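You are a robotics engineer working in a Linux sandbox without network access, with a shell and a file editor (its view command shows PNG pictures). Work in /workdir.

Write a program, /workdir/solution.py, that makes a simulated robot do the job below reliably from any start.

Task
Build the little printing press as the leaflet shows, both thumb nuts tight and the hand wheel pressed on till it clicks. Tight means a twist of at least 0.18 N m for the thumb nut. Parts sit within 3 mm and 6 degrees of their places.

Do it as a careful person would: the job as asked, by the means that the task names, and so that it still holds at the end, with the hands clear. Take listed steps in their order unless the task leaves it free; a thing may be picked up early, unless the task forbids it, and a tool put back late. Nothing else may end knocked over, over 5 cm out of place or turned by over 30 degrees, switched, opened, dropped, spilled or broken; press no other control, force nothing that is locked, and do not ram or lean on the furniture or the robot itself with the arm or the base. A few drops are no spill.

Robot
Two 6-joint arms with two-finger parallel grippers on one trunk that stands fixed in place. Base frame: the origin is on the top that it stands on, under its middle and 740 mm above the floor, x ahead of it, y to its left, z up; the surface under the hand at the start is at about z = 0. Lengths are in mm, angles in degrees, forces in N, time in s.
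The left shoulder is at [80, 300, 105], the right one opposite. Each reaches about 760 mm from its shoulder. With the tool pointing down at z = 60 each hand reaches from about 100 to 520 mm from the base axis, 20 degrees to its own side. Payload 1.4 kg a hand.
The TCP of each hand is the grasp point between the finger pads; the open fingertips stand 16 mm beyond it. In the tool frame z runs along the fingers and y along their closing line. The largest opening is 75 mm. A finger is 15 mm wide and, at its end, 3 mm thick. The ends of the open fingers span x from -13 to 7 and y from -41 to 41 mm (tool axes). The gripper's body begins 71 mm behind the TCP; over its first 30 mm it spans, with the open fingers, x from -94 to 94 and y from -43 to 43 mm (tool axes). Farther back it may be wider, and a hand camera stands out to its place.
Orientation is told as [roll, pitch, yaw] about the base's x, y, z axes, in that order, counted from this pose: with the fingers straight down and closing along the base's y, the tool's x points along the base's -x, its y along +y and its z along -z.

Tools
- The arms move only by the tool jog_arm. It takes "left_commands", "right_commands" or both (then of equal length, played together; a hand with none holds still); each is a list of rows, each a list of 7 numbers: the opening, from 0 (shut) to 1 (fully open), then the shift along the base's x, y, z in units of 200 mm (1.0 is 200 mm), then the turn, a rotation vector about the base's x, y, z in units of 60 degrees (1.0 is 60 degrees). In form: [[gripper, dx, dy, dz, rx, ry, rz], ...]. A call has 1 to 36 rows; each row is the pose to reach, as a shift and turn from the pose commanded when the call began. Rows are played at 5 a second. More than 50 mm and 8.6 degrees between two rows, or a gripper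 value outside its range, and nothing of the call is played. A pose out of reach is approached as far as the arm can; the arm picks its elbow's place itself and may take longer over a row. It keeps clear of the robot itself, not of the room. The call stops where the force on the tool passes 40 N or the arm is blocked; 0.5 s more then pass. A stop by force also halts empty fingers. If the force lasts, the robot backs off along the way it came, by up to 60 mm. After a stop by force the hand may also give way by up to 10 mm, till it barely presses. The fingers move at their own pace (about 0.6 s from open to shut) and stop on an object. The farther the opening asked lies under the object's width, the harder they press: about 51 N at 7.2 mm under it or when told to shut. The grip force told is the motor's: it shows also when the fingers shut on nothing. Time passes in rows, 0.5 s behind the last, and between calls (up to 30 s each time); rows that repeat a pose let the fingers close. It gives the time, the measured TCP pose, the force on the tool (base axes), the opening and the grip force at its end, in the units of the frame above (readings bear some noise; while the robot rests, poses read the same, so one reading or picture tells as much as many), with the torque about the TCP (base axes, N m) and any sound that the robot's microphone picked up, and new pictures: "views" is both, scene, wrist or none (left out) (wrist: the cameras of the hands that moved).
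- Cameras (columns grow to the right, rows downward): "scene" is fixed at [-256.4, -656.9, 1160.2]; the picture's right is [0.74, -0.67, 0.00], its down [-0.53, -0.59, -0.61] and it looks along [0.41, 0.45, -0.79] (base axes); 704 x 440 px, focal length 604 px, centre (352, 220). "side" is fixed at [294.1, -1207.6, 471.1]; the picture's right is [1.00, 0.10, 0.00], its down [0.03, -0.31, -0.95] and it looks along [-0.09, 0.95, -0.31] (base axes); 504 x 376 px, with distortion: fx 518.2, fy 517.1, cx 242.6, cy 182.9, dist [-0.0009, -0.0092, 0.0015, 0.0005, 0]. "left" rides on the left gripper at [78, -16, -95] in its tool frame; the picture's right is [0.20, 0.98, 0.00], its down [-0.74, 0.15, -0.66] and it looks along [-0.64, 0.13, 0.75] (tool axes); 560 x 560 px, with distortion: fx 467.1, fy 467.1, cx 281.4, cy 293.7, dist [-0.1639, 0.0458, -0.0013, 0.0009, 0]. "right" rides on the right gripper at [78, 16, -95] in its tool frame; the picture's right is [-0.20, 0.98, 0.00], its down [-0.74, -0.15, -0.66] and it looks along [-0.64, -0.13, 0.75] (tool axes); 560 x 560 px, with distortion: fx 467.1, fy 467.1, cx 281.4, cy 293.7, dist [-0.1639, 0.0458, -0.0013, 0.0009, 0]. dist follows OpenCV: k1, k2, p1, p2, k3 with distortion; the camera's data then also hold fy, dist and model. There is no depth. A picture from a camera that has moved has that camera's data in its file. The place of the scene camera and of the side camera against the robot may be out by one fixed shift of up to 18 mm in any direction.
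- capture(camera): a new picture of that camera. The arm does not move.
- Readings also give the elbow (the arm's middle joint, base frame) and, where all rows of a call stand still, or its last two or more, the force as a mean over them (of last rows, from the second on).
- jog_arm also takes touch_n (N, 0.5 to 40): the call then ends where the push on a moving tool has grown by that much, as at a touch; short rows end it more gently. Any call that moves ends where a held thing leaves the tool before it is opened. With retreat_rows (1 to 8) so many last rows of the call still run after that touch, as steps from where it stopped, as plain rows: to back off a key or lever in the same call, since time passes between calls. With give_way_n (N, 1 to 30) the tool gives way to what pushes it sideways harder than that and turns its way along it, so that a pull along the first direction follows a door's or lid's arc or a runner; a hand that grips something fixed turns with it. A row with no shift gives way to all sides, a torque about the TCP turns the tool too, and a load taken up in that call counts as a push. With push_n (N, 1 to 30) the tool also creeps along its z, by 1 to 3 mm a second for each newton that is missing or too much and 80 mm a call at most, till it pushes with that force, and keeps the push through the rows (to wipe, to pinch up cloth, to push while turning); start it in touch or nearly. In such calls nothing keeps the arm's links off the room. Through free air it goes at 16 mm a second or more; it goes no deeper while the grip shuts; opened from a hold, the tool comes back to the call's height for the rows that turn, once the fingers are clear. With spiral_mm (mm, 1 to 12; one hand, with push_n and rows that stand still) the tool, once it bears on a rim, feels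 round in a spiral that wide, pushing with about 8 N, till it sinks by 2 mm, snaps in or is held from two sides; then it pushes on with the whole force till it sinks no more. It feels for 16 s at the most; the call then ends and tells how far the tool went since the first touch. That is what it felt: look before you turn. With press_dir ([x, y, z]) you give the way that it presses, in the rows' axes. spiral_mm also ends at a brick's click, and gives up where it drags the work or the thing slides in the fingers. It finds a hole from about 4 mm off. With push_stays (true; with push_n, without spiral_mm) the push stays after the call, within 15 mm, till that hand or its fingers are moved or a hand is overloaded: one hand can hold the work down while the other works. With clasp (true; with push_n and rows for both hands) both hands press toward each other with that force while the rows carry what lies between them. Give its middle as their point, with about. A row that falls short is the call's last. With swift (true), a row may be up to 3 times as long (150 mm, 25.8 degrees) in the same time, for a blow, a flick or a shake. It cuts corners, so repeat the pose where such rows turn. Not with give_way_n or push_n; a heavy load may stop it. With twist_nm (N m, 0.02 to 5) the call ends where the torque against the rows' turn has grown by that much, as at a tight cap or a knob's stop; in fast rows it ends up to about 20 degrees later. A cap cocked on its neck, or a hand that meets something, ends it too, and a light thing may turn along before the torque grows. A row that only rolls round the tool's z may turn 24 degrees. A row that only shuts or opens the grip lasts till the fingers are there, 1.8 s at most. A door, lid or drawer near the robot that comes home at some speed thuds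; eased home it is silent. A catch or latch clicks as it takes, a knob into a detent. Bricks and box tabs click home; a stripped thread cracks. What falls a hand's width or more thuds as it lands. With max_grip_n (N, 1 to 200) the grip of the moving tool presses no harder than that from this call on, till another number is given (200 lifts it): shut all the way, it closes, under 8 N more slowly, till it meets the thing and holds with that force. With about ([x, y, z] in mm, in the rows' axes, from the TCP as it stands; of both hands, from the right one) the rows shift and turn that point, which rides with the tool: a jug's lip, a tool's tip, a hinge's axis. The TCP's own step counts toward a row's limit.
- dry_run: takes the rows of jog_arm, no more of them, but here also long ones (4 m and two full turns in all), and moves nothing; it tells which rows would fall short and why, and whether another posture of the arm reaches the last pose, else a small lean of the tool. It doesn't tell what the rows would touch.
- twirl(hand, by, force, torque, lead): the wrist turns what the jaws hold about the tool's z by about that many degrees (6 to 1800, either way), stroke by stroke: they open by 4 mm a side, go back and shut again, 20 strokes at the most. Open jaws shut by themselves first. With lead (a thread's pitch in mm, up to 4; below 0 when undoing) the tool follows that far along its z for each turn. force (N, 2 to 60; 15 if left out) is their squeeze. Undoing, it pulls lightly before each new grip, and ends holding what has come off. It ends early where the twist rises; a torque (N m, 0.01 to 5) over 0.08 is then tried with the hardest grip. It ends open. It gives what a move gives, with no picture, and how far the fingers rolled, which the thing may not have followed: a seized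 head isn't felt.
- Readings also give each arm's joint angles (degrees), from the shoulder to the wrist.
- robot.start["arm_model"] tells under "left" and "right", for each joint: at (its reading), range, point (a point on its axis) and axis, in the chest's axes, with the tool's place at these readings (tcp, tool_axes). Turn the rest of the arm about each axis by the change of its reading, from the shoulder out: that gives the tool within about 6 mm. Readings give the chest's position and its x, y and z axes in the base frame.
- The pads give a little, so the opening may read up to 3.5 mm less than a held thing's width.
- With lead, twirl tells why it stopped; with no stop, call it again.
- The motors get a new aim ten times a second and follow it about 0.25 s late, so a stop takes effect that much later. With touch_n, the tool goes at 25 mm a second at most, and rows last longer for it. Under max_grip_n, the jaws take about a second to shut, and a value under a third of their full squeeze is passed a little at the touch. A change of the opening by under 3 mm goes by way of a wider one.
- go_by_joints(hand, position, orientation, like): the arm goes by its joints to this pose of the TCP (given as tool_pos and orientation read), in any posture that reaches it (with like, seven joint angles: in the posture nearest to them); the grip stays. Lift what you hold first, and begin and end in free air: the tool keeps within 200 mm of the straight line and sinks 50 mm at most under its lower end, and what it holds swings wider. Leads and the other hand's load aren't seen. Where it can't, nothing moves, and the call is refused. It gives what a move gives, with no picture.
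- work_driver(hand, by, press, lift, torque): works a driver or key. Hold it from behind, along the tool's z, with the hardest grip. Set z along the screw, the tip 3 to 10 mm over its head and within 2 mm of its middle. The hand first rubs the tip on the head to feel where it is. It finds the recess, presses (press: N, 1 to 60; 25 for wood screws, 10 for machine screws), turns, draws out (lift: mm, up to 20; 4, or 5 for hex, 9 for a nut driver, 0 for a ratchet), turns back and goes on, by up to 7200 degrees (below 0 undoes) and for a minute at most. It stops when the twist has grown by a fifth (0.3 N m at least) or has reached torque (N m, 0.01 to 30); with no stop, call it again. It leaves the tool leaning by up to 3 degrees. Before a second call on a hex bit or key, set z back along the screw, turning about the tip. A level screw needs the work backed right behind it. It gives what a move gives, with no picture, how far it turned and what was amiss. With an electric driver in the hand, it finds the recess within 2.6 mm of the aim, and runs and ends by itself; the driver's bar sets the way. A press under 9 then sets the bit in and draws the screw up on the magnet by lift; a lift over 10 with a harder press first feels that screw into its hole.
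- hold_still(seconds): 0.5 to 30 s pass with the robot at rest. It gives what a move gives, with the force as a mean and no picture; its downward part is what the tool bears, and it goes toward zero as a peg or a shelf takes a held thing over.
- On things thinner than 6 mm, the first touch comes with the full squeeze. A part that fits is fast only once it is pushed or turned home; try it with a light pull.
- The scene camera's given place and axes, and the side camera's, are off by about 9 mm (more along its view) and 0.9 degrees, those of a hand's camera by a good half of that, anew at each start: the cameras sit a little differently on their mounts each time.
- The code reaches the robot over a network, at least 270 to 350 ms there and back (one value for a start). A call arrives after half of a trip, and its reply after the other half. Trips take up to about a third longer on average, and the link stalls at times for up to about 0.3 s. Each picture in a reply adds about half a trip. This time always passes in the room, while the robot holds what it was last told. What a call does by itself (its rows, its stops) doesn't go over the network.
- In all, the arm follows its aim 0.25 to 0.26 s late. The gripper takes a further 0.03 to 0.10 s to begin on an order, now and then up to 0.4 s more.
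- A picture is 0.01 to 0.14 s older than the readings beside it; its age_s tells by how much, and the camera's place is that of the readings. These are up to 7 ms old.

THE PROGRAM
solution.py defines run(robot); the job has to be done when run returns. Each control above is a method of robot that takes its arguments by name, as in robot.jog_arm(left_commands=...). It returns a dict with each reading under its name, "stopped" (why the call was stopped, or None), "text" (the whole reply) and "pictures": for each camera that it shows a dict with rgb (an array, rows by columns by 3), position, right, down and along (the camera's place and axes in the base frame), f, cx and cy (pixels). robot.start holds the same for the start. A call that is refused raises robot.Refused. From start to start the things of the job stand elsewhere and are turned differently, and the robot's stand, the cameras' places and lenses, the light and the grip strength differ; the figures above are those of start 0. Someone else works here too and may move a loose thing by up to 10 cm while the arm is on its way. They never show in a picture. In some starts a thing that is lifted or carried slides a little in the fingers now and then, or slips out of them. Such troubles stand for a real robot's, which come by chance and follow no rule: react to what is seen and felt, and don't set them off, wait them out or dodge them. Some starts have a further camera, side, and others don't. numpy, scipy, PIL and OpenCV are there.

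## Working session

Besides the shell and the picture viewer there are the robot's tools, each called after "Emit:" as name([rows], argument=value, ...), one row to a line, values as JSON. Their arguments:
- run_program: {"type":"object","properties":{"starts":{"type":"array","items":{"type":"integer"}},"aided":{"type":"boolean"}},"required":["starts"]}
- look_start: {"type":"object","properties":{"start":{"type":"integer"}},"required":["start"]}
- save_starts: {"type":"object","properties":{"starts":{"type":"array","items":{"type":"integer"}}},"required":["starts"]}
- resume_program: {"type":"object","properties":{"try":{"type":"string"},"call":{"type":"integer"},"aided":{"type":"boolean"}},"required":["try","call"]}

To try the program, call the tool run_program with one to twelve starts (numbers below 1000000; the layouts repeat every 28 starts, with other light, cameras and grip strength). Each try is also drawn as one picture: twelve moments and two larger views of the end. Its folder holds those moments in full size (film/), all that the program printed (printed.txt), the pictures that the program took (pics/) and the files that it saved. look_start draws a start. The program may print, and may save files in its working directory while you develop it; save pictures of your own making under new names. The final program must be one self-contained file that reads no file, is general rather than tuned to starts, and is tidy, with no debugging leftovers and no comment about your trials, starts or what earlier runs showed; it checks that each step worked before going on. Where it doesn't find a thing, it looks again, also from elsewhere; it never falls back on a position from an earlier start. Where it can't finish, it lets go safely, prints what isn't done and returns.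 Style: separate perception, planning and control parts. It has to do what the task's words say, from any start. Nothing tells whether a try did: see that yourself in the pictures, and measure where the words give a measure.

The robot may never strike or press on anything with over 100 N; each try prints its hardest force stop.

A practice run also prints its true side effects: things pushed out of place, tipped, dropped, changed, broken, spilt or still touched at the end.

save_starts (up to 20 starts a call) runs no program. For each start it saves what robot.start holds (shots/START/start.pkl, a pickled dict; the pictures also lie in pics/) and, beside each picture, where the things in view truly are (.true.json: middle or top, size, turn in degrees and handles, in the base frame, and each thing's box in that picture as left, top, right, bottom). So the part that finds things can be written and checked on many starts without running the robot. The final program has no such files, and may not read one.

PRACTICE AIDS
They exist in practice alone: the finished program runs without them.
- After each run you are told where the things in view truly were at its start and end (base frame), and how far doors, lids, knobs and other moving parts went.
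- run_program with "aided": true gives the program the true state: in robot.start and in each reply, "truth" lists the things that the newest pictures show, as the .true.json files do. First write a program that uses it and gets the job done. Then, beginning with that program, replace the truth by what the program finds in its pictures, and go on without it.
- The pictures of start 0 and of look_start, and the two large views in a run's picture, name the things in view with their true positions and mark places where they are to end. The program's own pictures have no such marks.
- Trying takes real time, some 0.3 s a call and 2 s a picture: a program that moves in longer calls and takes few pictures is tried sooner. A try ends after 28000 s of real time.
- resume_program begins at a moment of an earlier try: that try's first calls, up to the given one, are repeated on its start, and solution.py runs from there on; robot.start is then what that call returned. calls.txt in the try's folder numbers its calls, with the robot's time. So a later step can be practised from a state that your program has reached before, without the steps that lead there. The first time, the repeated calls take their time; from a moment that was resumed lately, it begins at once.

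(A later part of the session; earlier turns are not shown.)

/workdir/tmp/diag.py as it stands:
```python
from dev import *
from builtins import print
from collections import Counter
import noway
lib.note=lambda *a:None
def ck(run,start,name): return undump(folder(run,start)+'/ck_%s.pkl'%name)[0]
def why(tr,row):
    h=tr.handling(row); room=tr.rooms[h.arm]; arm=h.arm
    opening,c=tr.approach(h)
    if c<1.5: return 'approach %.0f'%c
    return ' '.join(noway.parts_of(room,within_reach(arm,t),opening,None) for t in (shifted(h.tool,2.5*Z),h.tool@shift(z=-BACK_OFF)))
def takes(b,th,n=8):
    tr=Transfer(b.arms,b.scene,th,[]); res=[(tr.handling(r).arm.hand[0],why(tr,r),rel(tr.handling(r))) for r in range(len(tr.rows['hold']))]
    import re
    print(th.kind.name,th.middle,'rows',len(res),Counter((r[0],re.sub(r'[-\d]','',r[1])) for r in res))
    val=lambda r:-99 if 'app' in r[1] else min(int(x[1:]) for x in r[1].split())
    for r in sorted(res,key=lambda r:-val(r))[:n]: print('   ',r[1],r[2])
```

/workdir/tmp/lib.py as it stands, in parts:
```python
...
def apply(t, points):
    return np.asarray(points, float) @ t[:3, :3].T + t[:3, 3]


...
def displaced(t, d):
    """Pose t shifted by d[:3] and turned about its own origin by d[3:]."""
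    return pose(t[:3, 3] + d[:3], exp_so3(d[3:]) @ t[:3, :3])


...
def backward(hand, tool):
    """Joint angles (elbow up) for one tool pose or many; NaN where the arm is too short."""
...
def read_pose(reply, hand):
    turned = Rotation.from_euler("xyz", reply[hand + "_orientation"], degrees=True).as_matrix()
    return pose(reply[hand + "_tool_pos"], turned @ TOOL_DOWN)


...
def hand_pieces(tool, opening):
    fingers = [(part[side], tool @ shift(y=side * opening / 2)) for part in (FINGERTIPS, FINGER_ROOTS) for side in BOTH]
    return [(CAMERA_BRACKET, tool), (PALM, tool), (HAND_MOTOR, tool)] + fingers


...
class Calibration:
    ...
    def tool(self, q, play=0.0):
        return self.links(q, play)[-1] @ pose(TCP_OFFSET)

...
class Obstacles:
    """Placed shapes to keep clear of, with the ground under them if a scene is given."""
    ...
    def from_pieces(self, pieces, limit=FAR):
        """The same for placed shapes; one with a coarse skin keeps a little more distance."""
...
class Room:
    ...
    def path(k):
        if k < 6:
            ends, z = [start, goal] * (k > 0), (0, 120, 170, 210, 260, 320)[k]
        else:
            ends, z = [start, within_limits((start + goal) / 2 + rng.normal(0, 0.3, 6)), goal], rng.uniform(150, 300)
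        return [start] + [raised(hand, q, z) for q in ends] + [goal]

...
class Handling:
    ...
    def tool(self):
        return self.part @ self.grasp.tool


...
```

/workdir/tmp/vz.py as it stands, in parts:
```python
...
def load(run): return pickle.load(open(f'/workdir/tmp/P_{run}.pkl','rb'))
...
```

```bash
cd /workdir; cat src/p70_arm.py; cat src/p50_scene.py
```

```text
# =============================================================================
# CONTROL: one arm
# =============================================================================

ROW_UNITS = np.r_[[200.0] * 3, [np.pi / 3] * 3]
ROWS_PER_CALL = 36
MOST_BIAS = np.radians(3.5)


class Setback(Exception):
    """A step went wrong in a way that a new attempt may mend."""


@dataclass
class Load:
    """A held thing, the grasp that it was taken with, its pose in the tool frame, and that pose since it last slid."""
    thing: Thing
    grasp: Grasp
    pose: np.ndarray
    anchor: np.ndarray


def timed(hand, path, speed):
    """One posture per row along a path, with a soft start and end; speed 1 is near the rows' limit."""
    steps = resample(hand, path, 8.0)[0]
    tools = [forward(hand, q) for q in steps]
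    effort = np.cumsum([0] + [max(d / 40, a / 6.8, 1e-6) for d, a in map(gap, tools, tools[1:])]) / speed
    count = int(effort[-1]) + 1
    pace = np.convolve(np.ones(count), [0.5, 1, 1, 0.5, 0.15])
    return np.array([np.interp(np.cumsum(pace) / pace.sum() * effort[-1], effort, joint) for joint in steps.T]).T


class Arm:
    """Moves one arm in world coordinates and takes its pictures.

    The joints are soft, so the arm tells apart where it is (q), where it is meant to be (rest)
    and what the motors were told (sent), which is rest with a bias against friction and load.
    """

    def __init__(self, robot, hand):
        self.robot, self.hand, self.other, self.load = robot, hand, None, None
        self.calibration = Calibration(hand, camera_mount(robot.start, hand))
        self.q = self.rest = self.sent = backward(hand, read_pose(robot.start, hand))
        self.bias, self.play, self.grip = np.zeros(6), np.zeros(6), 1.0
        self.parking = np.radians([20 * SIDES[hand], -35, 105, 70, 0, 0])
        self.lens, self.heard = Picture(robot.start["pictures"][hand]), []
        self.lens.block(finger_pieces(read_pose(robot.start, hand), MAX_OPENING), 8)
        self.read(robot.start)

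    @property
    def tool(self):
        return self.calibration.tool(self.q, self.play)

    @property
    def aim(self):
        return self.calibration.tool(self.rest)

    @property
    def foot(self):
        return self.calibration.base @ pose(arm_base(self.hand))

    @property
    def parked(self):
        return np.abs(self.q - self.parking).max() < 0.1

    @property
    def holding(self):
        return self.load is not None and self.opening > 2

    @property
    def clicked(self):
        return any("snap" in sound or "click" in sound for sound in self.heard)

    @property
    def carried(self):
        return self.load and (self.load.thing.kind.shape, self.load.pose)

    def read(self, reply):
        q = backward(self.hand, read_pose(reply, self.hand))
        self.q, self.play = q, np.clip(self.play + (q - self.q) / JOINT_PLAY, -1, 1)
        self.opening, self.force = reply[self.hand + "_opening"], np.array(reply[self.hand + "_contact_force"])

    def jog(self, rows, **options):
        reply = self.robot.jog_arm(**{self.hand + "_commands": rows}, **options)
        self.read(reply)
        self.other.read(reply)
        self.heard += [reply["heard"]] if "heard" in reply else []
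        return reply

    def follow(self, postures, grips=None, **options):
        """Plays one row for each posture; False if a twist that was asked for ended it."""
        postures, grips = list(postures), list(grips or [self.grip] * len(postures))
        while postures:
            origin, rows = forward(self.hand, self.sent), []
            while postures and len(rows) < ROWS_PER_CALL and (not rows or np.linalg.norm(rows[-1][4:]) < 2.6):
                self.rest, self.grip = postures.pop(0), grips.pop(0)
                self.sent = within_limits(self.rest + self.bias, 0.2)
                rows.append([self.grip, *(difference(origin, forward(self.hand, self.sent)) / ROW_UNITS).tolist()])
            try:
                reply = self.jog(rows, **options)
            except self.robot.Refused as refusal:
                self.sent = backward(self.hand, origin)
                self.rest = self.sent - self.bias
                raise Setback(f"the {self.hand} arm's move was refused: {refusal}")
            trouble = reply["stopped"] or next((key for key in reply if "out of reach" in key), None)
            if trouble:
                if "out of reach" in trouble and joint_margin(self.q) < 0:
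                    self.unjam(reply[self.hand + "_joint angles"])
                self.rest = self.sent = self.q      # after a stop the robot commands about the pose that it measures
                if "twist_nm" in options and "torque" in trouble:
                    return False
                self.bias = np.zeros(6)
                raise Setback(f"the {self.hand} arm stopped: {trouble}")
        return True

    def unjam(self, joint_angles):
        """Brings back a joint that a knock has pushed past its end, from where no row can be played."""
        tool = shift(z=8) @ forward(self.hand, within_limits(self.q, 2.0))
        angles = Rotation.from_matrix(tool[:3, :3] @ TOOL_DOWN).as_euler("xyz", degrees=True)
        with suppress(self.robot.Refused):
            self.read(self.robot.go_by_joints(hand=self.hand, position=tool[:3, 3].tolist(),
                                              orientation=angles.tolist(), like=list(joint_angles)))

    def travel(self, path, speed=1.0):
        """Follows a path through free air. An empty hand that ends far off shows what the motors were truly told."""
        if not self.load:
            self.rest, self.bias = self.sent, np.zeros(6)
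        self.follow(timed(self.hand, [self.rest, *path[1:]], speed))
        distance, angle = gap(self.tool, self.aim)
        if not self.load and (distance > 5.5 or angle > 1.0):
            self.rest = self.sent = self.sent + 0.6 * (self.q - self.sent)

    def postures_along(self, tools):
        """Postures on straight lines from the present aim through these tool poses."""
        path, before = [self.rest], self.aim
        for tool in tools:
            distance, angle = gap(before, tool)
            count = int((distance + 2 * angle) / 10) + 1
            path += [self.calibration.joints(between(before, tool, k / count)) for k in range(1, count + 1)]
            before = tool
        if np.isnan(path).any():
            raise Setback(f"the {self.hand} arm is too short for a move")
        return [self.rest] + [within_limits(q, 0.3) for q in path[1:]]

    def line(self, *tools, speed=0.25, **options):
        return self.follow(timed(self.hand, self.postures_along(tools), speed), **options)

    def draw(self, way):
        """Moves straight on from where the tool is, as far as the arm reaches; the tool leans if it has to."""
        postures = [within_reach(self, pose(way * share) @ self.tool) for share in (0.25, 0.5, 0.75, 1)]
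        self.line(self.tool, *[self.calibration.tool(q) for q in postures if not np.isnan(q).any()])

    def creep(self, direction, distance):
        """Draws harder by small steps until the readings show that the tool has come this far against friction."""
        start = self.tool
        for _ in range(12):
            short = distance - (self.tool - start)[:3, 3] @ direction
            if short < 0.3:
                break
            self.line(pose(np.clip(short, 1.0, 2.0) * direction) @ self.aim, speed=0.1)

    def compliance(self, point, direction):
        """How far a point of the tool gives way to each newton along a direction."""
        give = self.push(point, direction)
        return 1000 * float(give @ (STIFFNESS * give))

    def miss(self, point):
        return apply(self.aim, point) - apply(self.tool, point)

    def change_bias(self, bias, rows):
        change, self.bias = bias - self.bias, bias
        self.follow([self.rest - change * share for share in np.linspace(1, 0, rows + 1)[1:]])

    def settle(self, tolerance=0.8, point=(0, 0, 10), run_up=None):
        """Corrects the pose until the readings show a point of the tool within the tolerance, unless it is held up.

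        With a run-up, each correction comes in from that side, so that friction holds the joints as it will further on.
        """
        old_bias, first = self.bias, self.miss(point)
        gain, last = 0.85, first
        for _ in range(4):
            miss = self.miss(point)
            distance = np.linalg.norm(miss)
            if distance < tolerance and gap(self.tool, self.aim)[1] < max(0.6, tolerance):
                return
            gain, last = 0.6 if distance < 2.5 or miss @ last < 0 else gain, miss
            bias = np.clip(self.bias + gain * (self.rest - self.q), -MOST_BIAS, MOST_BIAS)
            if run_up is None:
                self.change_bias(bias, 1 + min(int(distance / 2), 3))
            else:
                self.bias = bias
                self.line(pose(run_up) @ self.aim, self.aim)
        if self.miss(point) @ first > np.linalg.norm(first) * max(3.5, 0.7 * np.linalg.norm(first)):
            self.change_bias(old_bias, 4)

    def push(self, point, force):
        """The change of the joints' aims that makes a point of the tool press with a force."""
        return thrust(self.calibration.links(self.rest), apply(self.aim, point), force)

    def press(self, tool, point, force, speed=0.1):
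        """Moves straight to a pose and presses on from there with a force at a point of the tool."""
        straight = self.postures_along([tool])
        self.follow(timed(self.hand, straight + [straight[-1] + self.push(point, force)], speed))

    def set_opening(self, opening):
        self.grip = float(np.clip(opening / MAX_OPENING, 0, 1))
        for _ in range(2):
            if not self.jog([[self.grip, 0, 0, 0, 0, 0, 0]] * 3)["stopped"]:
                return
            self.rest, self.sent, self.bias = self.q, self.q, np.zeros(6)

    def capture(self):
        """A picture placed by the readings alone, with the hand's own fingers and load blocked out."""
        picture = Picture(self.robot.capture(camera=self.hand)["pictures"][self.hand])
        picture.pose = self.tool @ self.calibration.mount
        picture.held = finger_pieces(np.eye(4), self.opening) + ([self.carried] if self.load else [])
        picture.block([(shape, self.tool @ t) for shape, t in picture.held], 8)
        picture.q, picture.play, picture.other_q = self.q, self.play, self.other.q
        picture.sighting = self.calibration.sight(picture, self.q, self.play)
        self.place(picture)
        return picture

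    def look(self):
        """A picture placed by the readings and the grid."""
        picture = self.capture()
        if picture.sighting is not None:
            self.calibration.learn(picture.sighting)
        self.place(picture)
        return picture

    def place(self, picture):
        picture.pose = self.calibration.best_pose(picture.q, picture.play, picture.sighting)
        picture.tool = picture.pose @ inverse(self.calibration.mount)
        own = arm_pieces(self, picture.q)
        body = own[:2] + own[-1:] + arm_pieces(self.other, picture.other_q) + [(MAST, self.calibration.base)]
        picture.robot = ([(shape, picture.tool @ t, 1.0) for shape, t in picture.held]
                         + [(shape, t, 0.0) for shape, t in body if picture.meets(shape, t)])
        picture.occluders, picture.grey = picture.robot, self.lens.grey
# =============================================================================
# PERCEPTION: the scene
# =============================================================================

@dataclass(eq=False)
class Thing:
    """One part, where it was last seen, whether it is thought to lie there, and the seat that it was put in."""
    kind: Kind
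    pose: np.ndarray
    lying: bool = True
    seat: np.ndarray = None

    @property
    def middle(self):
        return apply(self.pose, self.kind.middle)


class Scene:
    """The parts, the fixtures around them, the arms' feet, and the bounds of the space that the arms may use."""

    def __init__(self):
        self.things, self.fixtures, self.bounds, self.feet = [], [], [], []
        self.rests, self.wood = [], np.zeros((0, 2))     # where parts lay on strips, and where bare strips show
        self.board = np.array([[-np.inf] * 2, [np.inf] * 2])

    @property
    def frame(self):
        return next(t for t in self.things if t.kind is FRAME)

    def built(self):
        return [t for t in self.things if t.seat is not None]

    def loose(self):
        return [t for t in self.things if t.seat is None and t.kind is not FRAME]

    def neighbours(self, thing):
        """The loose things near a thing, the nearest first."""
        others = [t for t in self.loose() if t.lying and t is not thing]
        gaps = [Obstacles([(thing.kind.shape, thing.pose)]).from_pieces([(t.kind.shape, t.pose)], 120) for t in others]
        return [others[k] for k in np.argsort(gaps) if gaps[k] < 100]

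    def missing(self):
        return list((Counter(STOCK) - Counter(t.kind for t in self.things)).elements())

    def place(self, thing, t):
        """Notes a thing's new pose. The frame stands level, keeps its front and takes along what is built into it."""
        if thing.kind is FRAME:
            yaw = heading(thing.pose) + wrap(heading(t) - heading(thing.pose), 180)
            t = shift(*apply(t, FRAME.middle)[:2], BOARD_TOP) @ turn(Z, yaw) @ shift(*-FRAME.middle[:2])
            for part in self.built():
                part.pose = t @ inverse(thing.pose) @ part.pose
            thing.pose = t
        else:
            thing.pose = thing.kind.nearest(t, thing.pose)

    def home(self, thing):
        """Where in the frame a built-in thing belongs; it follows a part that bears it half way."""
        return pose(sum((self.misfit(t)[0] * (0.5, 0.5, 0) for t in self.beneath(thing)), np.zeros(3))) @ thing.seat

    def misfit(self, thing):
        """How far a built-in thing lies from there along the frame's axes, and by what angle."""
        home = self.home(thing)
        local = thing.kind.nearest(inverse(self.frame.pose) @ thing.pose, home)
        return apply(local, thing.kind.middle) - apply(home, thing.kind.middle), gap(local, home)[1]

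    def inside_board(self, points):
        """How far points lie within the board's edge (below 0 outside)."""
        xy = np.asarray(points)[..., :2]
        return np.minimum(xy - self.board[0], self.board[1] - xy).min(-1)

    def ground(self, points):
        return np.where(self.inside_board(points) > 0, BOARD_TOP, 0.0)

    def beneath(self, thing):
        return [t for t in self.built() if thing.seat is not None and t.kind is thing.kind.lies_on]

    def floor_at(self, thing):
        """The level of the ground at a thing, or of its chocks, or a little over the bed if it lies in the press."""
        if thing.kind.slides and thing.seat is not None:
            return BOARD_TOP + PAD.seats[0][2, 3] + (0.8 if thing.kind is PAD else 2.5)
        resting = any(kind is thing.kind and gap(t, thing.pose)[0] < 10 for kind, t in self.rests)
        return self.ground(thing.middle) + resting * thing.kind.chocks

    def on_wood(self, points):
        return cKDTree(self.wood).query(points[..., :2])[0] < 4

    def cast_on(self, pictures, without=()):
        """Notes in each picture what may hide other things in it."""
        for picture in pictures:
            pieces = [(shape, t, 0.0) for shape, t in self.obstacles(without) if picture.meets(shape, t)]
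            picture.occluders = picture.robot + pieces

    def obstacles(self, without=()):
        return self.fixtures + [(t.kind.shape, t.pose) for t in self.things if t.lying and t not in without]
```

```bash
cd /workdir; export OMP_NUM_THREADS=1; cat > tmp/g4.py <<'E'
import sys; sys.path.insert(0,'/workdir/tmp')
from diag import *
from builtins import print
b=ck(36,199,'brass0'); arm=b.arms[0]
th=[t for t in b.scene.things if t.kind is BRASS and t.seat is None][0]
log=pickle.load(open('runs/036_start199/log.pkl','rb'))
ob=Obstacles([(th.kind.shape,th.pose)])
sent=None
for n,name,k,rep in log:
    if n in(141,143,145):
        prev=[r for m,nm,kk,r in log if m<n and nm=='jog_arm'][-1]
        o=read_pose(prev,'left')
        print('call',n)
        for row in k['left_commands'][::1 if n==143 else 4]:
            t=displaced(o,np.array(row[1:])*ROW_UNITS); q=backward('left',t); tool=arm.calibration.tool(q)
            pcs=hand_pieces(tool,75)
            print(np.degrees(q).round(),tool[:3,3].round(),[round(ob.from_pieces([p],99)) for p in pcs],[round(apply(p[1],p[0].corners)[:,2].min()) for p in pcs])
E
python3 tmp/g4.py; python3 tmp/v1.py 2>&1 | tail -1; cat tmp/v1.py | head -20; ls runs/036_start199/pics | sed -n 1,6p;  ls runs/036_start199/P | head -3
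```

```text
call 141
[-15.  -2. 114.  74.  11. -90.] [280. 170. 105.] [99, 99, 99, 99, 91, 99, 68] [196, 153, 183, 86, 90, 109, 114]
[ -9.  -1. 103.  84.  16. -73.] [288. 185. 157.] [99, 99, 99, 99, 99, 99, 99] [253, 198, 227, 141, 139, 162, 160]
[  6.   3. 106.  84.  26. -35.] [280. 233. 144.] [99, 99, 99, 99, 70, 99, 99] [223, 157, 194, 136, 117, 152, 132]
[ 10.   4. 108.  84.  24. -10.] [265. 264. 128.] [99, 99, 99, 99, 80, 99, 99] [207, 146, 183, 125, 97, 143, 114]
[ -0.   0. 108.  84.   7.  -4.] [251. 282. 123.] [99, 99, 99, 64, 93, 99, 99] [210, 171, 201, 109, 101, 134, 125]
[ -3.   3. 122.  82.   2.  -3.] [193. 293.  75.] [99, 68, 99, 35, 29, 40, 48] [165, 100, 131, 57, 57, 75, 74]
call 143
[ -3.   3. 124.  81.   2.  -2.] [186. 294.  72.] [99, 63, 99, 31, 23, 37, 43] [160, 94, 125, 54, 54, 71, 70]
[ -4.   3. 124.  81.   2.   0.] [185. 294.  72.] [99, 64, 99, 29, 23, 37, 42] [160, 94, 126, 56, 53, 72, 70]
[ -5.   3. 124.  82.   3.   5.] [184. 295.  73.] [99, 62, 99, 29, 25, 38, 44] [160, 94, 126, 58, 52, 75, 69]
[ -6.   2. 124.  82.   3.  10.] [183. 295.  73.] [99, 64, 85, 28, 27, 40, 46] [159, 93, 128, 60, 51, 77, 68]
[ -7.   2. 124.  82.   4.  16.] [183. 295.  74.] [99, 62, 83, 29, 30, 40, 49] [159, 93, 129, 63, 50, 80, 66]
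[ -8.   2. 124.  82.   4.  21.] [183. 296.  74.] [99, 64, 84, 32, 32, 42, 51] [158, 93, 130, 65, 48, 82, 65]
[ -9.   1. 125.  82.   5.  27.] [183. 296.  74.] [99, 62, 80, 35, 35, 44, 54] [157, 94, 131, 66, 47, 85, 64]
[-11.   1. 125.  83.   5.  33.] [183. 296.  74.] [99, 63, 84, 38, 37, 46, 56] [156, 95, 132, 68, 45, 87, 63]
[-12.   0. 125.  83.   6.  38.] [184. 295.  73.] [99, 63, 81, 40, 39, 49, 59] [153, 96, 133, 69, 43, 89, 62]
[-13.   0. 125.  83.   6.  43.] [185. 294.  73.] [99, 63, 80, 41, 41, 52, 61] [150, 98, 134, 70, 42, 90, 61]
[-13.  -0. 125.  83.   6.  46.] [185. 294.  72.] [99, 62, 79, 42, 42, 53, 61] [148, 99, 134, 70, 41, 91, 61]
[-14.  -0. 125.  83.   7.  47.] [185. 293.  72.] [99, 63, 80, 42, 43, 54, 60] [147, 99, 134, 70, 41, 91, 60]
[-14.  -0. 125.  83.   7.  47.] [186. 293.  72.] [99, 63, 80, 42, 43, 54, 60] [146, 99, 135, 70, 41, 91, 60]
call 145
[-14.  -0. 124.  82.   6.  47.] [191. 292.  72.] [99, 63, 99, 39, 48, 51, 64] [147, 101, 136, 69, 41, 91, 61]
[-13.  -5. 118.  83.   7.  34.] [214. 277. 102.] [99, 99, 99, 52, 74, 68, 88] [180, 150, 181, 94, 76, 119, 101]
[-11. -10. 118.  82.  10.   9.] [206. 259. 115.] [99, 99, 99, 61, 54, 99, 67] [194, 167, 197, 106, 91, 132, 116]
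[ -8. -15. 119.  81.  13. -16.] [206. 238. 129.] [99, 99, 99, 77, 54, 99, 72] [207, 181, 210, 121, 104, 147, 129]
[ -6. -21. 120.  79.  16. -41.] [214. 219. 147.] [99, 99, 99, 99, 72, 99, 99] [224, 191, 223, 140, 120, 165, 143]
[ -4. -26. 120.  78.  19. -67.] [229. 206. 168.] [99, 99, 99, 99, 99, 99, 99] [248, 199, 234, 162, 139, 183, 159]
[ -2. -30. 121.  77.  21. -88.] [244. 202. 187.] [99, 99, 99, 99, 99, 99, 99] [269, 205, 242, 181, 159, 198, 176]
IndexError: list index out of range
from diag import *
from vz import *
run,st,name=int(sys.argv[1]),int(sys.argv[2]),sys.argv[3]
b=ck(run,st,name); ims=[]
for n in map(int,sys.argv[4:]):
    p=getpic(run,n,st); p.occluders=[]
    items=[(FRAME.shape,b.scene.frame.pose)]+[(s,p.tool@t) for s,t in p.held[2:]]
    ims.append(label(view(p,None,size=560,items=items,half=280,px=(280,280)),n))
sheet(ims,min(3,len(ims)))
000_left.json
000_left.png
000_right.json
000_right.png
000_scene.json
000_scene.png
000.pkl
001.pkl
002.pkl
```

```bash
cd /workdir; cat src/p85_hands.py
```

```text
# =============================================================================
# CONTROL: taking, leaving and fitting parts
# =============================================================================

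TAP_FORCE = 2.2         # N
SEATING_FORCE = 2.5     # N
RUN_UP = 6.0
MOST_TAPS = 20
MOST_PRESS = 14.0       # N
TRIAL_PULL = 26.0       # how far the soft arm draws at a part to find out whether it is fast
ROLLER_PLAY = 2.3       # how far the hand goes from the end of the upper roller's play to its middle
SEATED = 0.18           # N m: the twist that shows a nut to have reached the bridge
TIGHT = 0.35            # N m: the twist that it is drawn to, well above the 0.18 asked for
TIGHT_LAG = 3.2         # degrees by which the soft wrist falls behind under that twist


def note(*words):
    pass


class Search:
    """Where to try next for an opening that was missed; each miss makes the places around it less likely."""

    def __init__(self, way_out, centre=0.0, doubt=1.2, window=0.6):
        steps = np.arange(-3.6, 3.61, 0.18)
        offsets = np.array(list(itertools.product(steps, steps))) @ swing(Z, way_out)[:, :2].T
        self.places, self.window = centre + offsets, window
        self.chance = (1 + (offsets ** 2).sum(1) / doubt ** 2) ** -1.5

    def hits(self, aims):
        return np.exp(-(np.linalg.norm(self.places - aims[..., None, :], axis=-1) / self.window) ** 3)

    def next(self):
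        return self.places[np.argmax(self.hits(self.places) @ self.chance)]

    def missed(self, aim):
        self.chance *= 1 - 0.85 * self.hits(aim)


class Hands(Workplace):
    """Single handlings of parts. Each is checked; a failed one ends in free air and raises Setback."""

    def __init__(self, robot):
        super().__init__(robot)
        self.failures = []

    @contextmanager
    def trying(self, handling):
        """Notes the tool's pose in a handling that ends in a setback, so that others are preferred from then on."""
        try:
            yield
        except Setback:
            self.failures.append(handling.tool)
            raise

    def as_read(self, arm, picture, t):
        """A pose seen in a picture that was just taken, as the arm's readings have it."""
        return arm.tool @ inverse(picture.tool) @ t

    def sight_frame(self, arm, picture):
        fit = frame_as_seen(self.scene, picture)
        note("frame", fit.score, fit.support, difference(self.scene.frame.pose, fit.pose) / RADIANS)
        if fit.support > ENOUGH_OF_FRAME and fit.score < 0.3:
            raise Setback("the frame is no longer where it was")
        return self.as_read(arm, picture, fit.pose)

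    def sight_thing(self, arm, picture, thing):
        """A lying thing's pose as the readings have it. Little shows of one in the press, so the frame tells it."""
        if thing.seat is not None:
            return self.sight_frame(arm, picture) @ inverse(self.scene.frame.pose) @ thing.pose
        fit = fit_shape(thing.kind.shape, thing.pose, [picture], belief((1.2, 1.2, 0.4, 0.7, 0.7, 2)))
        note("pregrasp", fit.score, fit.support, difference(thing.pose, fit.pose) / RADIANS)
        if fit.support > 30 and fit.score < 0.35:
            raise Setback(f"the {thing.kind.name} is no longer where it was")
        return self.as_read(arm, picture, thing.kind.nearest(fit.pose, thing.pose))

    def see_load(self, arm, picture):
        """Measures how the held part sits in the fingers; one that cannot be made out counts as held askew."""
        load = arm.load
        kind, expected = load.thing.kind, picture.tool @ load.anchor
        if not arm.holding:
            raise Setback(f"the {kind.name} has slipped out of the fingers")
        if load.grasp.skew:
            return
        fit = held_pose(kind, expected, picture)
        note("in hand", fit.score, fit.support, difference(load.pose, inverse(picture.tool) @ fit.pose) / RADIANS, arm.opening)
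        if abs(arm.opening - load.grasp.width + 1) > 4.5 or (fit.support > 30 and fit.score < 0.3):
            load.grasp = replace(load.grasp, skew=True)
        else:
            load.pose = inverse(picture.tool) @ kind.nearest(fit.pose, expected)
            distance, angle = gap(load.pose @ pose(kind.middle), load.anchor @ pose(kind.middle))
            load.anchor = load.pose if distance > 2.5 or angle > 4 else load.anchor

    def close_on(self, arm, tool, grasp):
        for back, tolerance in ((18, 1.5), (0, 1.0)):
            arm.line(tool @ shift(z=-back))
            arm.settle(tolerance)
            if gap(arm.tool, arm.aim)[0] > 4:
                raise Setback("the fingers have met something on their way")
        arm.set_opening(0)
        note("closed", arm.opening, grasp.width, difference(tool, arm.tool) / RADIANS)
        if abs(arm.opening - grasp.width + 1) > (15 if grasp.skew else 4.5):
            raise Setback("the fingers did not close on the part")

    def grip(self, thing, handling, opening):
        """Comes to a part, looks once more and closes the fingers on it; returns the move from the scene to the readings."""
        arm, grasp = handling.arm, handling.grasp
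        arm.set_opening(opening)
        self.go(arm, within_reach(arm, handling.tool @ shift(z=-BACK_OFF)))
        correction = self.sight_thing(arm, self.look(arm), thing) @ inverse(thing.pose)
        try:
            self.close_on(arm, correction @ handling.tool, grasp)
        except Setback:
            self.let_go(arm, opening)
            raise
        short = apply(inverse(arm.tool) @ correction, handling.tool[:3, 3])
        held = pose(short * (1, 0, 1)) @ inverse(grasp.tool)
        arm.load, thing.lying = Load(thing, grasp, held, held), False
        return correction

    def take(self, thing, handling, opening):
        """Grips a part and draws it clear of the ground, or out of the frame."""
        arm, kind = handling.arm, thing.kind
        self.grip(thing, handling, opening)
        if thing.seat is None:
            arm.draw(45 * Z)
        elif not self.pull_out(arm, kind.entry + HOVER):
            self.let_go(arm, opening)
            raise Setback(f"the {kind.name} is stuck")
        thing.seat = None
        arm.settle(4)
        self.see_load(arm, self.look(arm))

    def slide_home(self, arm, frame):
        """Slides a gripped flat part that lies a little off its seat to where it belongs, without lifting it."""
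        load, slack = arm.load, arm.bias
        kind, now = load.thing.kind, arm.tool @ load.pose
        goal = kind.nearest(frame @ self.scene.home(load.thing), now)
        (start, end), angle = (apply(t, kind.middle)[:2] for t in (now, goal)), heading(goal @ inverse(now))
        note("slide", end - start, angle)
        arm.line(shift(*end) @ turn(Z, angle) @ shift(*-start) @ arm.tool, speed=0.1)
        for _ in range(3):
            if np.linalg.norm(arm.miss(apply(load.pose, kind.middle))[:2]) > 0.7:
                arm.settle(0.5, apply(load.pose, kind.middle))
        note("slid", arm.miss(apply(load.pose, kind.middle)))
        arm.bias = slack

    def push_home(self, arm, frame):
        """Presses down a gripped part that has stopped short of its seat."""
        middle = apply(arm.load.pose, arm.load.thing.kind.middle)
        above = apply(arm.tool, middle) - apply(frame @ arm.load.thing.seat, arm.load.thing.kind.middle)
        arm.press(shift(z=-above[2]) @ arm.tool, middle, -2 * SEATING_FORCE * Z)

    def pull_out(self, arm, distance):
        """Draws the held part out of the frame the way it went in; False if it is fast."""
        out, start = self.scene.frame.pose[:3, :3] @ arm.load.thing.kind.way_out, arm.tool
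        arm.draw(TRIAL_PULL * out)
        note("pull", (arm.aim - arm.tool)[:3, 3] @ out)
        if (arm.aim - arm.tool)[:3, 3] @ out > TRIAL_PULL / 2:
            arm.line(start)
            return False
        arm.draw(max(distance - TRIAL_PULL, 0) * out + APPROACH * Z)
        return True

    def let_go(self, arm, opening, way=None):
        """Opens the fingers and draws them back, along the tool unless a way is given."""
        if arm.load:
            arm.load.thing.pose, arm.load.thing.lying = arm.tool @ arm.load.pose, True
        arm.load = None
        arm.line(arm.tool)
        arm.set_opening(opening)
        arm.rest, arm.bias = arm.sent, np.zeros(6)
        arm.draw(-BACK_OFF * arm.tool[:3, 2] if way is None else way)

    def leave(self, handling):
        """Sets the held part down at a free place."""
        arm, load = handling.arm, handling.arm.load
        self.go(arm, within_reach(arm, shift(z=BACK_OFF) @ handling.tool))
        self.see_load(arm, self.look(arm))
        tool = handling.part @ inverse(load.pose)
        tool = shift(z=max(0.0, self.scene.ground(tool[:3, 3]) + 0.5 - lowest_point(tool, arm.opening))) @ tool
        arm.line(shift(z=5) @ tool)
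        arm.settle(1.5)
        arm.line(shift(z=-2) @ tool, speed=0.1)
        self.let_go(arm, min(load.grasp.width + 14, MAX_OPENING))

    def note_losses(self):
        """Finds out whether the hands still hold their parts; a lost one is to be sought under the hand."""
        for arm in self.arms:
            if arm.load:
                arm.set_opening(0)
                if not arm.holding:
                    thing = arm.load.thing
                    thing.pose, thing.seat = shift(*arm.tool[:2, 3], BOARD_TOP) @ thing.kind.standing(Z), None
                    arm.load = None

    def tighten(self, nut):
        """Runs a nut down its stud and draws it tight."""
        seat = self.scene.frame.pose @ nut.seat
        strokes = plan_strokes([Room(arm, self.scene, [nut], arm.other.parking) for arm in self.arms], seat)
        if strokes is None:
            raise Setback("neither arm can turn the thumb nut")
        arm = strokes.arm
        note("strokes", arm.hand, strokes.angle, angle_between(strokes.tool[:3, 2], -Z))
        arm.set_opening(TURNING_OPENING)
        self.go(arm, within_reach(arm, shift(z=35) @ seat @ strokes.tool))
        axis = self.sight_frame(arm, self.look(arm)) @ nut.seat
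        turning = Turning(arm, axis, shift(z=1) @ axis @ strokes.tool, strokes.angle)
        try:
            arm.line(turning.tool)
            arm.settle()
            arm.set_opening(0)
            turning.tighten(self.scene.misfit(nut)[0][2])
        finally:
            self.let_go(arm, TURNING_OPENING, 30 * Z)


class Fitting:
    """Brings a held part to its seat, steering by the frame as the hand's own camera sees it."""

    def __init__(self, hands, handling):
        self.hands, self.arm, self.load, self.table = hands, handling.arm, handling.arm.load, handling.table
        self.kind, self.frame = self.load.thing.kind, hands.scene.frame.pose
        self.seat = inverse(self.frame) @ handling.part

    @property
    def pivot(self):
        return apply(self.load.pose, self.kind.nose)

    @property
    def out(self):
        return self.frame[:3, :3] @ self.kind.way_out

    @property
    def grasp_at_seat(self):
        return self.seat @ inverse(self.load.pose), self.load.grasp.width

    def tool_at(self, height, aside=0.0):
        tool = self.frame @ pose(height * self.kind.way_out + aside) @ self.seat @ inverse(self.load.pose)
        return eased(self.arm, tool, self.pivot, np.arange(0, MOST_LEAN + 2, 0.5))

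    def position(self):
        """The part's distance from its seat, and its offset across the way there."""
        part = inverse(self.frame) @ self.arm.tool @ self.load.pose
        offset = apply(part, self.kind.nose) - apply(self.seat, self.kind.nose)
        height = float(offset @ self.kind.way_out)
        return height, offset - height * self.kind.way_out

    @property
    def may_drop(self):
        """Whether the part is so far in that it finds its seat by itself."""
        (height, offset), kind = self.position(), self.kind
        return kind not in (NUT, WHEEL) and height < min(kind.drop, kind.entry - kind.sink) and np.linalg.norm(offset) < 3

    def hover(self, height, aside=0.0, tolerance=1.0):
        self.arm.line(self.tool_at(height, aside))
        self.arm.settle(tolerance, self.pivot)

    def sight(self):
        picture = self.hands.look(self.arm)
        self.hands.see_load(self.arm, picture)
        if self.load.grasp.skew or np.isinf(self.table.cost(*self.grasp_at_seat, held=True)):
            raise Setback(f"the {self.kind.name} has slid too far in the fingers")
        self.frame = self.hands.sight_frame(self.arm, picture)

    def tap(self, aside, level):
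        """Presses the part lightly against the opening; returns its position then."""
        arm, kind = self.arm, self.kind
        ready = self.tool_at(level + (5 if kind is WHEEL else 3), aside)
        arm.line(pose(RUN_UP * self.out) @ ready, ready)
        arm.settle(0.8, self.pivot, RUN_UP * self.out)
        softness = arm.compliance(self.pivot, self.out)
        arm.press(self.tool_at(level - 3, aside), self.pivot, -(TAP_FORCE + (kind.sink - 3) / softness) * self.out)
        note("tap", aside, round(softness, 1), round(self.position()[0] - level, 1), self.position()[1])
        return self.position()

    def enter(self):
        """Taps around the expected place until the part sinks into its close fit.

        A nut sinks so little that the stud's top is felt first, from both sides; it may slip on even then.
        """
        search, level, drift = Search(self.kind.way_out), self.kind.close_fit, np.zeros(3)
        if self.kind is NUT:
            (low, place), (level, other) = sorted((self.tap(3 * s * X, level) for s in BOTH), key=lambda tap: tap[0])
            if level < self.kind.close_fit - self.kind.sink and np.linalg.norm(place - other) < 2:
                return place
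            search = Search(Z, place) if low < level - self.kind.sink else search
        for count in range(1, MOST_TAPS + 1):
            aim = search.next()
            height, offset = self.tap(aim - drift, level)
            if np.linalg.norm(offset) > 10:
                break
            if height < level - self.kind.sink:
                return offset
            search.missed(offset)
            drift = np.clip(drift + 0.3 * (offset - aim), -2.5, 2.5)
            if count % 4 == 0:
                self.hover(self.kind.close_fit + HOVER)
                self.sight()
        raise Setback(f"the {self.kind.name} does not go in")

    def lower(self, aside):
        """Goes down to the seat, or as near as the hand can; an unguided part is set right on the way."""
        height = min(self.table.release(*self.grasp_at_seat)[0], self.kind.drop + SPARE_DROP)
        if self.kind.guided:
            force = SEATING_FORCE * (height == 0)
            self.arm.press(self.tool_at(height or -1.5, aside), self.pivot, -force * self.out, 0.15)
            return
        self.hover(height + HOVER)
        self.sight()
        aside = np.zeros(3)
        for _ in range(3):
            self.hover(height or 3, aside, 0.6)
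            if height == 0:
                self.arm.line(self.tool_at(-2, aside), speed=0.1)
            note("set", aside, *self.position())
            reached, offset = self.position()
            if np.linalg.norm(offset) < 0.8 or reached > height + 4:
                break
            aside = np.clip(aside - 0.6 * offset, -2.5, 2.5)

    def start_thread(self, aside):
        axis = pose(apply(self.arm.tool, self.pivot))
        Turning(self.arm, axis, self.arm.tool, FIRST_STROKE).turn(FIRST_STROKE, 3, SEATED, 5)

    def press_on(self, aside):
        """Presses harder and harder until the wheel clicks, then draws its roller back to the middle of its play."""
        arm, force = self.arm, 0.0
        arm.line(self.tool_at(0, aside), speed=0.1)
        home, push = arm.rest, arm.push(self.pivot, -self.out)
        while not arm.clicked and force < MOST_PRESS:
            arm.follow([home + push * f for f in force + np.arange(0.5, 2.1, 0.5)])
            force += 2
            note("press", force, *self.position(), arm.heard)
        arm.follow([home + push * f for f in np.arange(force, -0.1, -1.0)])
        if not arm.clicked:
            raise Setback(f"the {self.kind.name} does not click")
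        note("before creep", *self.position())
        arm.creep(self.out, ROLLER_PLAY)
        note("crept", *self.position(), (arm.aim - arm.tool)[:3, 3] @ self.out)

    def back_out(self):
        """Takes the part back into free air; False if it is fast."""
        short = self.kind.entry + HOVER - self.position()[0]
        if short > HOVER + 1:
            return self.hands.pull_out(self.arm, short)
        self.arm.draw(max(short, 0) * self.out + APPROACH * Z)
        return True

    def release(self):
        height, thing = self.position()[0], self.load.thing
        note("release", *self.position())
        way = None if self.kind is WHEEL else (self.kind.entry + 20 - height) * self.out
        self.hands.let_go(self.arm, self.table.widest(*self.grasp_at_seat), way)
        thing.pose, thing.seat = self.hands.scene.frame.pose @ self.seat, self.table.seat

    def carry_out(self):
        """Fits the part and lets it go. After a setback it is drawn out again, unless it is in, fast or gone."""
        arm, kind = self.arm, self.kind
        self.hands.go(arm, within_reach(arm, shift(z=APPROACH) @ self.tool_at(kind.entry + HOVER)))
        self.sight()
        arm.heard.clear()
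        try:
            for height in sorted({kind.entry, kind.close_fit or kind.entry}, reverse=True):
                self.hover(height + HOVER)
                self.sight()
            aside = self.enter() if kind.close_fit else np.zeros(3)
            {NUT: self.start_thread, WHEEL: self.press_on}.get(kind, self.lower)(aside)
        except Setback:
            arm.set_opening(0)
            if arm.holding and not (arm.clicked or self.may_drop) and self.back_out():
                raise
        self.release()


class Turning:
    """Turns a nut on its stud with strokes about the stud's axis, along which the tool need not lie."""

    def __init__(self, arm, axis, tool, stroke):
        self.arm, self.axis, self.tool, self.stroke = arm, axis, tool, stroke
        self.turned, self.lower = 0.0, 0.0

    @property
    def angle(self):
        return wrap(-heading(self.arm.tool @ inverse(self.tool)) - self.stroke / 2) + self.stroke / 2

    def postures(self, end, degrees_per_row, press=0.0):
        start = self.angle
        pace = np.convolve(np.ones(int(abs(end - start) / degrees_per_row) + 1), [1, 1])
        angles = start + (end - start) * np.cumsum(pace) / pace.sum()
        tools = [shift(z=-press - self.lower) @ clockwise(self.axis, a) @ self.tool for a in angles]
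        return [within_limits(self.arm.calibration.joints(t), 0.3) for t in tools]

    def turn(self, most, degrees_per_row, torque, press=0.0):
        """Turns on within the stroke; False if the torque was reached."""
        start, end = self.angle, min(self.angle + most, self.stroke)
        free = self.arm.follow(self.postures(end, degrees_per_row, press), twist_nm=torque) and self.angle > end - TIGHT_LAG
        self.turned += self.angle - start
        note("turn", self.turned, torque, free, (apply(self.arm.tool @ inverse(self.tool), self.axis[:3, 3]) - self.axis[:3, 3]).round(1))
        return free

    def grip_anew(self):
        """Opens, goes back to where a stroke begins and shuts; learns how far friction leaves the hand too high."""
        here, back = self.postures(self.angle, 1)[-1:], self.postures(0, 7.8)
        wide = TURNING_OPENING / MAX_OPENING
        self.arm.follow(here * 2 + back + back[-1:] * 4, [0.0] + [wide] * (len(back) + 3) + [0.0] * 2)
        self.lower = float(np.clip(self.lower + 0.6 * (self.arm.tool[2, 3] - self.tool[2, 3]), -5, 7))

    def tighten(self, height):
        """Runs the nut down from a height, then turns slowly until it resists in two grips, one after the other."""
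        creep, stops, left = 0.0, 0, 360 * height
        while stops < 2:
            if self.angle > self.stroke - 8:
                self.grip_anew()
            if abs(self.arm.opening - NUT.grips[0].width + 1) > 3.5:
                raise Setback("the thumb nut is not between the fingers")
            if self.turned > left + 720:
                raise Setback("the thumb nut does not get tight")
            before = self.turned
            if creep <= 0:
                near = self.turned + self.stroke > left - 360
                creep, stops = (0.0 if self.turn(360, 5.0 if near else 7.5, SEATED, 2.0) else 60.0), 0
            elif self.turn(20, 1.2, TIGHT):
                creep -= max(self.turned - before, 1.0)
            else:
                creep, stops = 40.0, stops + 1
                if stops < 2:
                    self.grip_anew()


def describe(h):
    return None
```

```bash
cd /workdir; cat tmp/t16.py; cat tmp/edit.py; cat build.py; sed -n 255,275p runs/036_start203/dev.txt | cut -c1-10 | head -0; grep -n -B12 -A22 NOWAY runs/036_start203/dev.txt | cut -c1-250 | head -70
```

```text
"""Random calibrations and frame poses: which seats have no handling?"""
from tru import *
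from multiprocessing import Pool
def make(seed,jitter=True):
    rng=np.random.default_rng(seed); n=seed%28; arms,sc=fake(n)
    for a in arms:
        v=a.calibration.values; v[6:12]=np.clip(rng.normal(0,1,6),-2.3,2.3)*[0,.3,.3,2.7,1.6,2.6]+[0,.15,-.25,-.5,0,0]; v[4]=-.8
    if jitter:
        f=sc.frame; others=Obstacles(sc.obstacles([f]))
        for _ in range(200):
            t=shift(*rng.uniform(-25,25,2))@f.pose@turn(Z,rng.uniform(0,360))
            if others.from_pieces([(FRAME.shape,t)],20)>12 and sc.inside_board(apply(t,FRAME.shape.corners)).min()>0: f.pose=t; break
    return arms,sc
def one(seed):
    arms,sc=make(seed,JIT); d=(sc.frame.pose[:3,3]-arm_base('left'))[:2]
    out='%3d L%d r%d b%d rel%d J4 %.0f %.0f:'%(seed,seed%28,np.linalg.norm(d),np.degrees(np.arctan2(d[1],d[0])),wrap(heading(sc.frame.pose)-np.degrees(np.arctan2(d[1],d[0]))),arms[0].calibration.values[9],arms[1].calibration.values[9]); bad=''
    for kind in (BRASS,STEEL,BED,PAD,BLACK,WHITE,BRIDGE,NUT,WHEEL):
        things=[t for t in sc.things if t.kind is kind]
        while len(things)<len(kind.seats): things.append(Thing(kind,shift(200,-130,6))); sc.things.append(things[-1])
        for th in things:
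            filled=[(t.kind,t.seat) for t in sc.built()]
            tbs=[SeatTable(kind,s,filled) for s in kind.seats if not any(k is kind and s is z for k,z in filled)]
            tr=Transfer(arms,sc,th,tbs); pl=tr.plan(); seat=tbs[0].seat
            if pl is None:
                ok=any(np.isfinite(tr.rows['leave'][r]) and (r in tr.checked or np.isfinite(tr.extra_cost(r))) for r in tr.tables)
                bad+=' %s:%s'%(kind.name[:5],'SEAT' if not ok else 'TAKE' if not Transfer(arms,sc,th,[]).taking() else 'CHAIN')
            else:
                seat=pl[-1].table.seat
                if kind is NUT and plan_strokes([Room(a,sc,[th],a.other.parking) for a in arms],sc.frame.pose@seat) is None: bad+=' STROKES'
            th.pose=sc.frame.pose@seat; th.seat=seat
    for t in sc.built():
        if t.kind.slides and not Transfer(arms,sc,t,[]).taking(): bad+=' nudge-'+t.kind.name[:4]
    return out+bad if bad else ''
JIT=sys.argv[-1]!='fix'
if __name__=='__main__':
    with Pool(2) as p:
        for o in p.imap(one,range(int(sys.argv[1]),int(sys.argv[2])) if sys.argv[1]!='-' else [int(a) for a in sys.argv[2].split(',')]):
            if o: print(o,flush=True)
    print('done')
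def sub(fn,a,b,c=1):
    fn='/workdir/'+fn; s=open(fn).read(); assert a in s,(fn,a); open(fn,'w').write(s.replace(a,b,c))
import glob,sys
parts=[open(f).read().strip('\n') for f in sorted(glob.glob('/workdir/src/p*.py'))]
txt='\n\n\n'.join(parts)+'\n'
open('/workdir/tmp/lib.py','w').write(txt)
if len(sys.argv)>1: open('/workdir/solution.py','w').write(txt)
122-[238 237/1270s]  p79 frame 0.65 429 [ 0.3 -0.1  0.  -0.   0.   0. ]
123-[243 237/1275s]  p79 set [0. 0. 0.] 15.79 [-1.1  1.7  0. ]
124-[247 237/1279s]  p79 set [ 0.7 -1.   0. ] 18.02 [ 1.2 -0.8  0. ]
125-[252 237/1284s]  p79 set [-0.  -0.5  0. ] 18.19 [ 0.3 -0.2  0. ]
126-[252 237/1284s]  p79 release 18.19 [ 0.3 -0.2  0. ]
127-[260 239/1304s]  p81 examine steel roller 2 0.81 281 [-0.3 -1.1 -0.2  0.  -0.1  0.2]
128-[260 239/1304s]  p81 sits [-0.5 -1.  -0.2] 0.25
129-[260 239/1304s] DONE steel0 [-0.2 -1.   0. ] rss 436
130-[260 240/1305s] CK steel0 call 260
131-[260 245/1316s] BEGIN bed0
132-[265 251/1335s]  p83 examine bed 2 0.46 638 [10.5 -0.4 -7.1 -0.5 15.6  0.3]
133-[267 259/1350s]  p84 examine bed 3 0.26 843 [ -2.7 -21.3   7.7   2.6   6.1  -0.3]
134:[267 265/1357s] NOWAY left [-133.    7.  119.   85.   25.   24.] [-68. 241.  91.] -> [127.  17. 126.  84. -29.   9.] [-72. 332.  81.]
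135-  z170 h29 u30 u30 u30 u30 u30 b12 b-7 b-32 b-57 b-43 h-24 h-18 h-17 h-18 h-5 h19 u30 u30 u30 h27 h4 h-1 h2 h9 h10 h2 h10 h21 u30 u30 u30 u30 u30 u30 u30 u30 u30 u30 u30 u30 u30 u30 u30 u30 u30 u30 u30 u30 u30 u30 u30 u30 u30 u30 u30 u30 u30 u30 
136-  z260 h29 u30 u30 u30 u30 u30 b29 b26 b24 b23 b23 h22 h20 b-2 b-24 b-46 b-58 b-38 h-26 h-25 h-24 h-25 h-20 h2 h21 u30 u30 u30 u30 u30 u30 u30 h28 h15 h15 h22 h28 h18 h22 u30 u30 u30 u30 u30 u30 u30 u30 u30 u30 u30 u30 u30 u30 u30 u30 u30 u30 u30
137-[267 265/1357s]   !! the left arm has no clear way
138:[267 270/1367s] NOWAY left [-133.    7.  119.   85.   25.   24.] [-68. 241.  91.] -> [125.  17. 127.  84. -28.  23.] [-76. 331.  83.]
139-  z170 h29 u30 u30 u30 u30 u30 b12 b-7 b-33 b-57 b-41 h-24 h-17 h-15 h-14 h-2 h21 u30 u30 u30 h25 h3 h-2 h2 h8 h9 h1 h12 h21 u30 u30 u30 u30 u30 u30 u30 u30 u30 u30 u30 u30 u30 u30 u30 u30 u30 u30 u30 u30 u30 u30 u30 u30 u30 u30 u30 u30 u30 u30 h
140-  z260 h29 u30 u30 u30 u30 u30 b29 b26 b24 b23 b23 h22 h20 b-2 b-25 b-48 b-57 b-35 h-25 h-23 h-23 h-25 h-15 h7 h28 u30 u30 u30 u30 u30 u30 u30 h18 h14 h15 h29 h23 h22 u30 u30 u30 u30 u30 u30 u30 u30 u30 u30 u30 u30 u30 u30 u30 u30 u30 u30 u30 u30
141-[267 270/1367s]   !! the left arm has no clear way
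142:[267 277/1386s] NOWAY left [-133.    7.  119.   85.   25.   24.] [-68. 241.  91.] -> [124.  15. 128.  85. -27.  37.] [-80. 330.  84.]
143-  z170 h29 u30 u30 u30 u30 u30 b12 b-8 b-34 b-58 b-39 h-25 h-15 h-14 h-10 h2 h25 u30 u30 u30 h22 h3 h-3 h4 h9 h9 h9 h17 h30 u30 u30 u30 u30 u30 u30 u30 u30 u30 u30 u30 u30 u30 u30 u30 u30 u30 u30 u30 u30 u30 u30 u30 u30 u30 u30 u30 u30 u30 h29 h1
144-  z260 h29 u30 u30 u30 u30 u30 b29 b26 b24 b23 b23 h22 h20 b-3 b-26 b-49 b-56 b-34 h-25 h-23 h-24 h-23 h-13 h9 u30 u30 u30 u30 u30 u30 u30 h29 h15 h14 h22 h30 h23 h28 u30 u30 u30 u30 u30 u30 u30 u30 u30 u30 u30 u30 u30 u30 u30 u30 u30 u30 u30 u30
145-[267 277/1386s]   !! the left arm has no clear way
146-[269 285/1413s]  p85 examine bed 4 0.27 972 [ -2.6 -29.5   6.5  -1.    8.7  -0.3]
147-[284 293/1456s]  p91 spot [  7. 185.  16.] 0 [('bed', np.float64(0.0))]
148-[284 294/1458s]  p91 spot [ 79. 301.  16.] 0 [('bed', np.float64(0.0))]
149-[284 296/1460s]  p91 spot [ -5. 301.  16.] 0 [('bed', np.float64(0.0))]
150-[284 297/1462s]  p91 spot [ -5. 141.  16.] 0 [('bed', np.float64(0.0))]
151-[284 299/1465s]  p91 spot [-61. 153.  16.] 0 [('bed', np.float64(0.31))]
152-[284 301/1468s]  p91 spot [ 19. 229.  16.] 0 [('bed', np.float64(0.0))]
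153-[284 302/1473s]  p91 spot [ 39. 277.  16.] 0 [('bed', np.float64(0.0))]
154-[284 305/1478s]  p91 spot [  7. 185.  16.] 1 [('bed', np.float64(0.0))]
155-[284 307/1483s]  p91 spot [ 79. 301.  16.] 1 [('bed', np.float64(0.0))]
156-[284 309/1486s]  p91 spot [ -5. 301.  16.] 1 [('bed', np.float64(0.0))]
157-[284 311/1491s]  p91 spot [ -5. 141.  16.] 1 [('bed', np.float64(0.0))]
158-[284 313/1495s]  p91 spot [-61. 153.  16.] 1 [('bed', np.float64(0.31))]
159-[284 315/1498s]  p91 spot [ 19. 229.  16.] 1 [('bed', np.float64(0.0))]
160-[284 317/1502s]  p91 spot [ 39. 277.  16.] 1 [('bed', np.float64(0.0))]
161-[284 323/1516s]  p91 spot [  7. 185.  16.] 2 [('bed', np.float64(0.0))]
162-[284 330/1523s]  p91 spot [ 79. 301.  16.] 2 [('bed', np.float64(0.0))]
163-[284 336/1531s]  p91 spot [ -5. 301.  16.] 2 [('bed', np.float64(0.0))]
164-[284 342/1538s]  p91 spot [ -5. 141.  16.] 2 [('bed', np.float64(0.0))]
```

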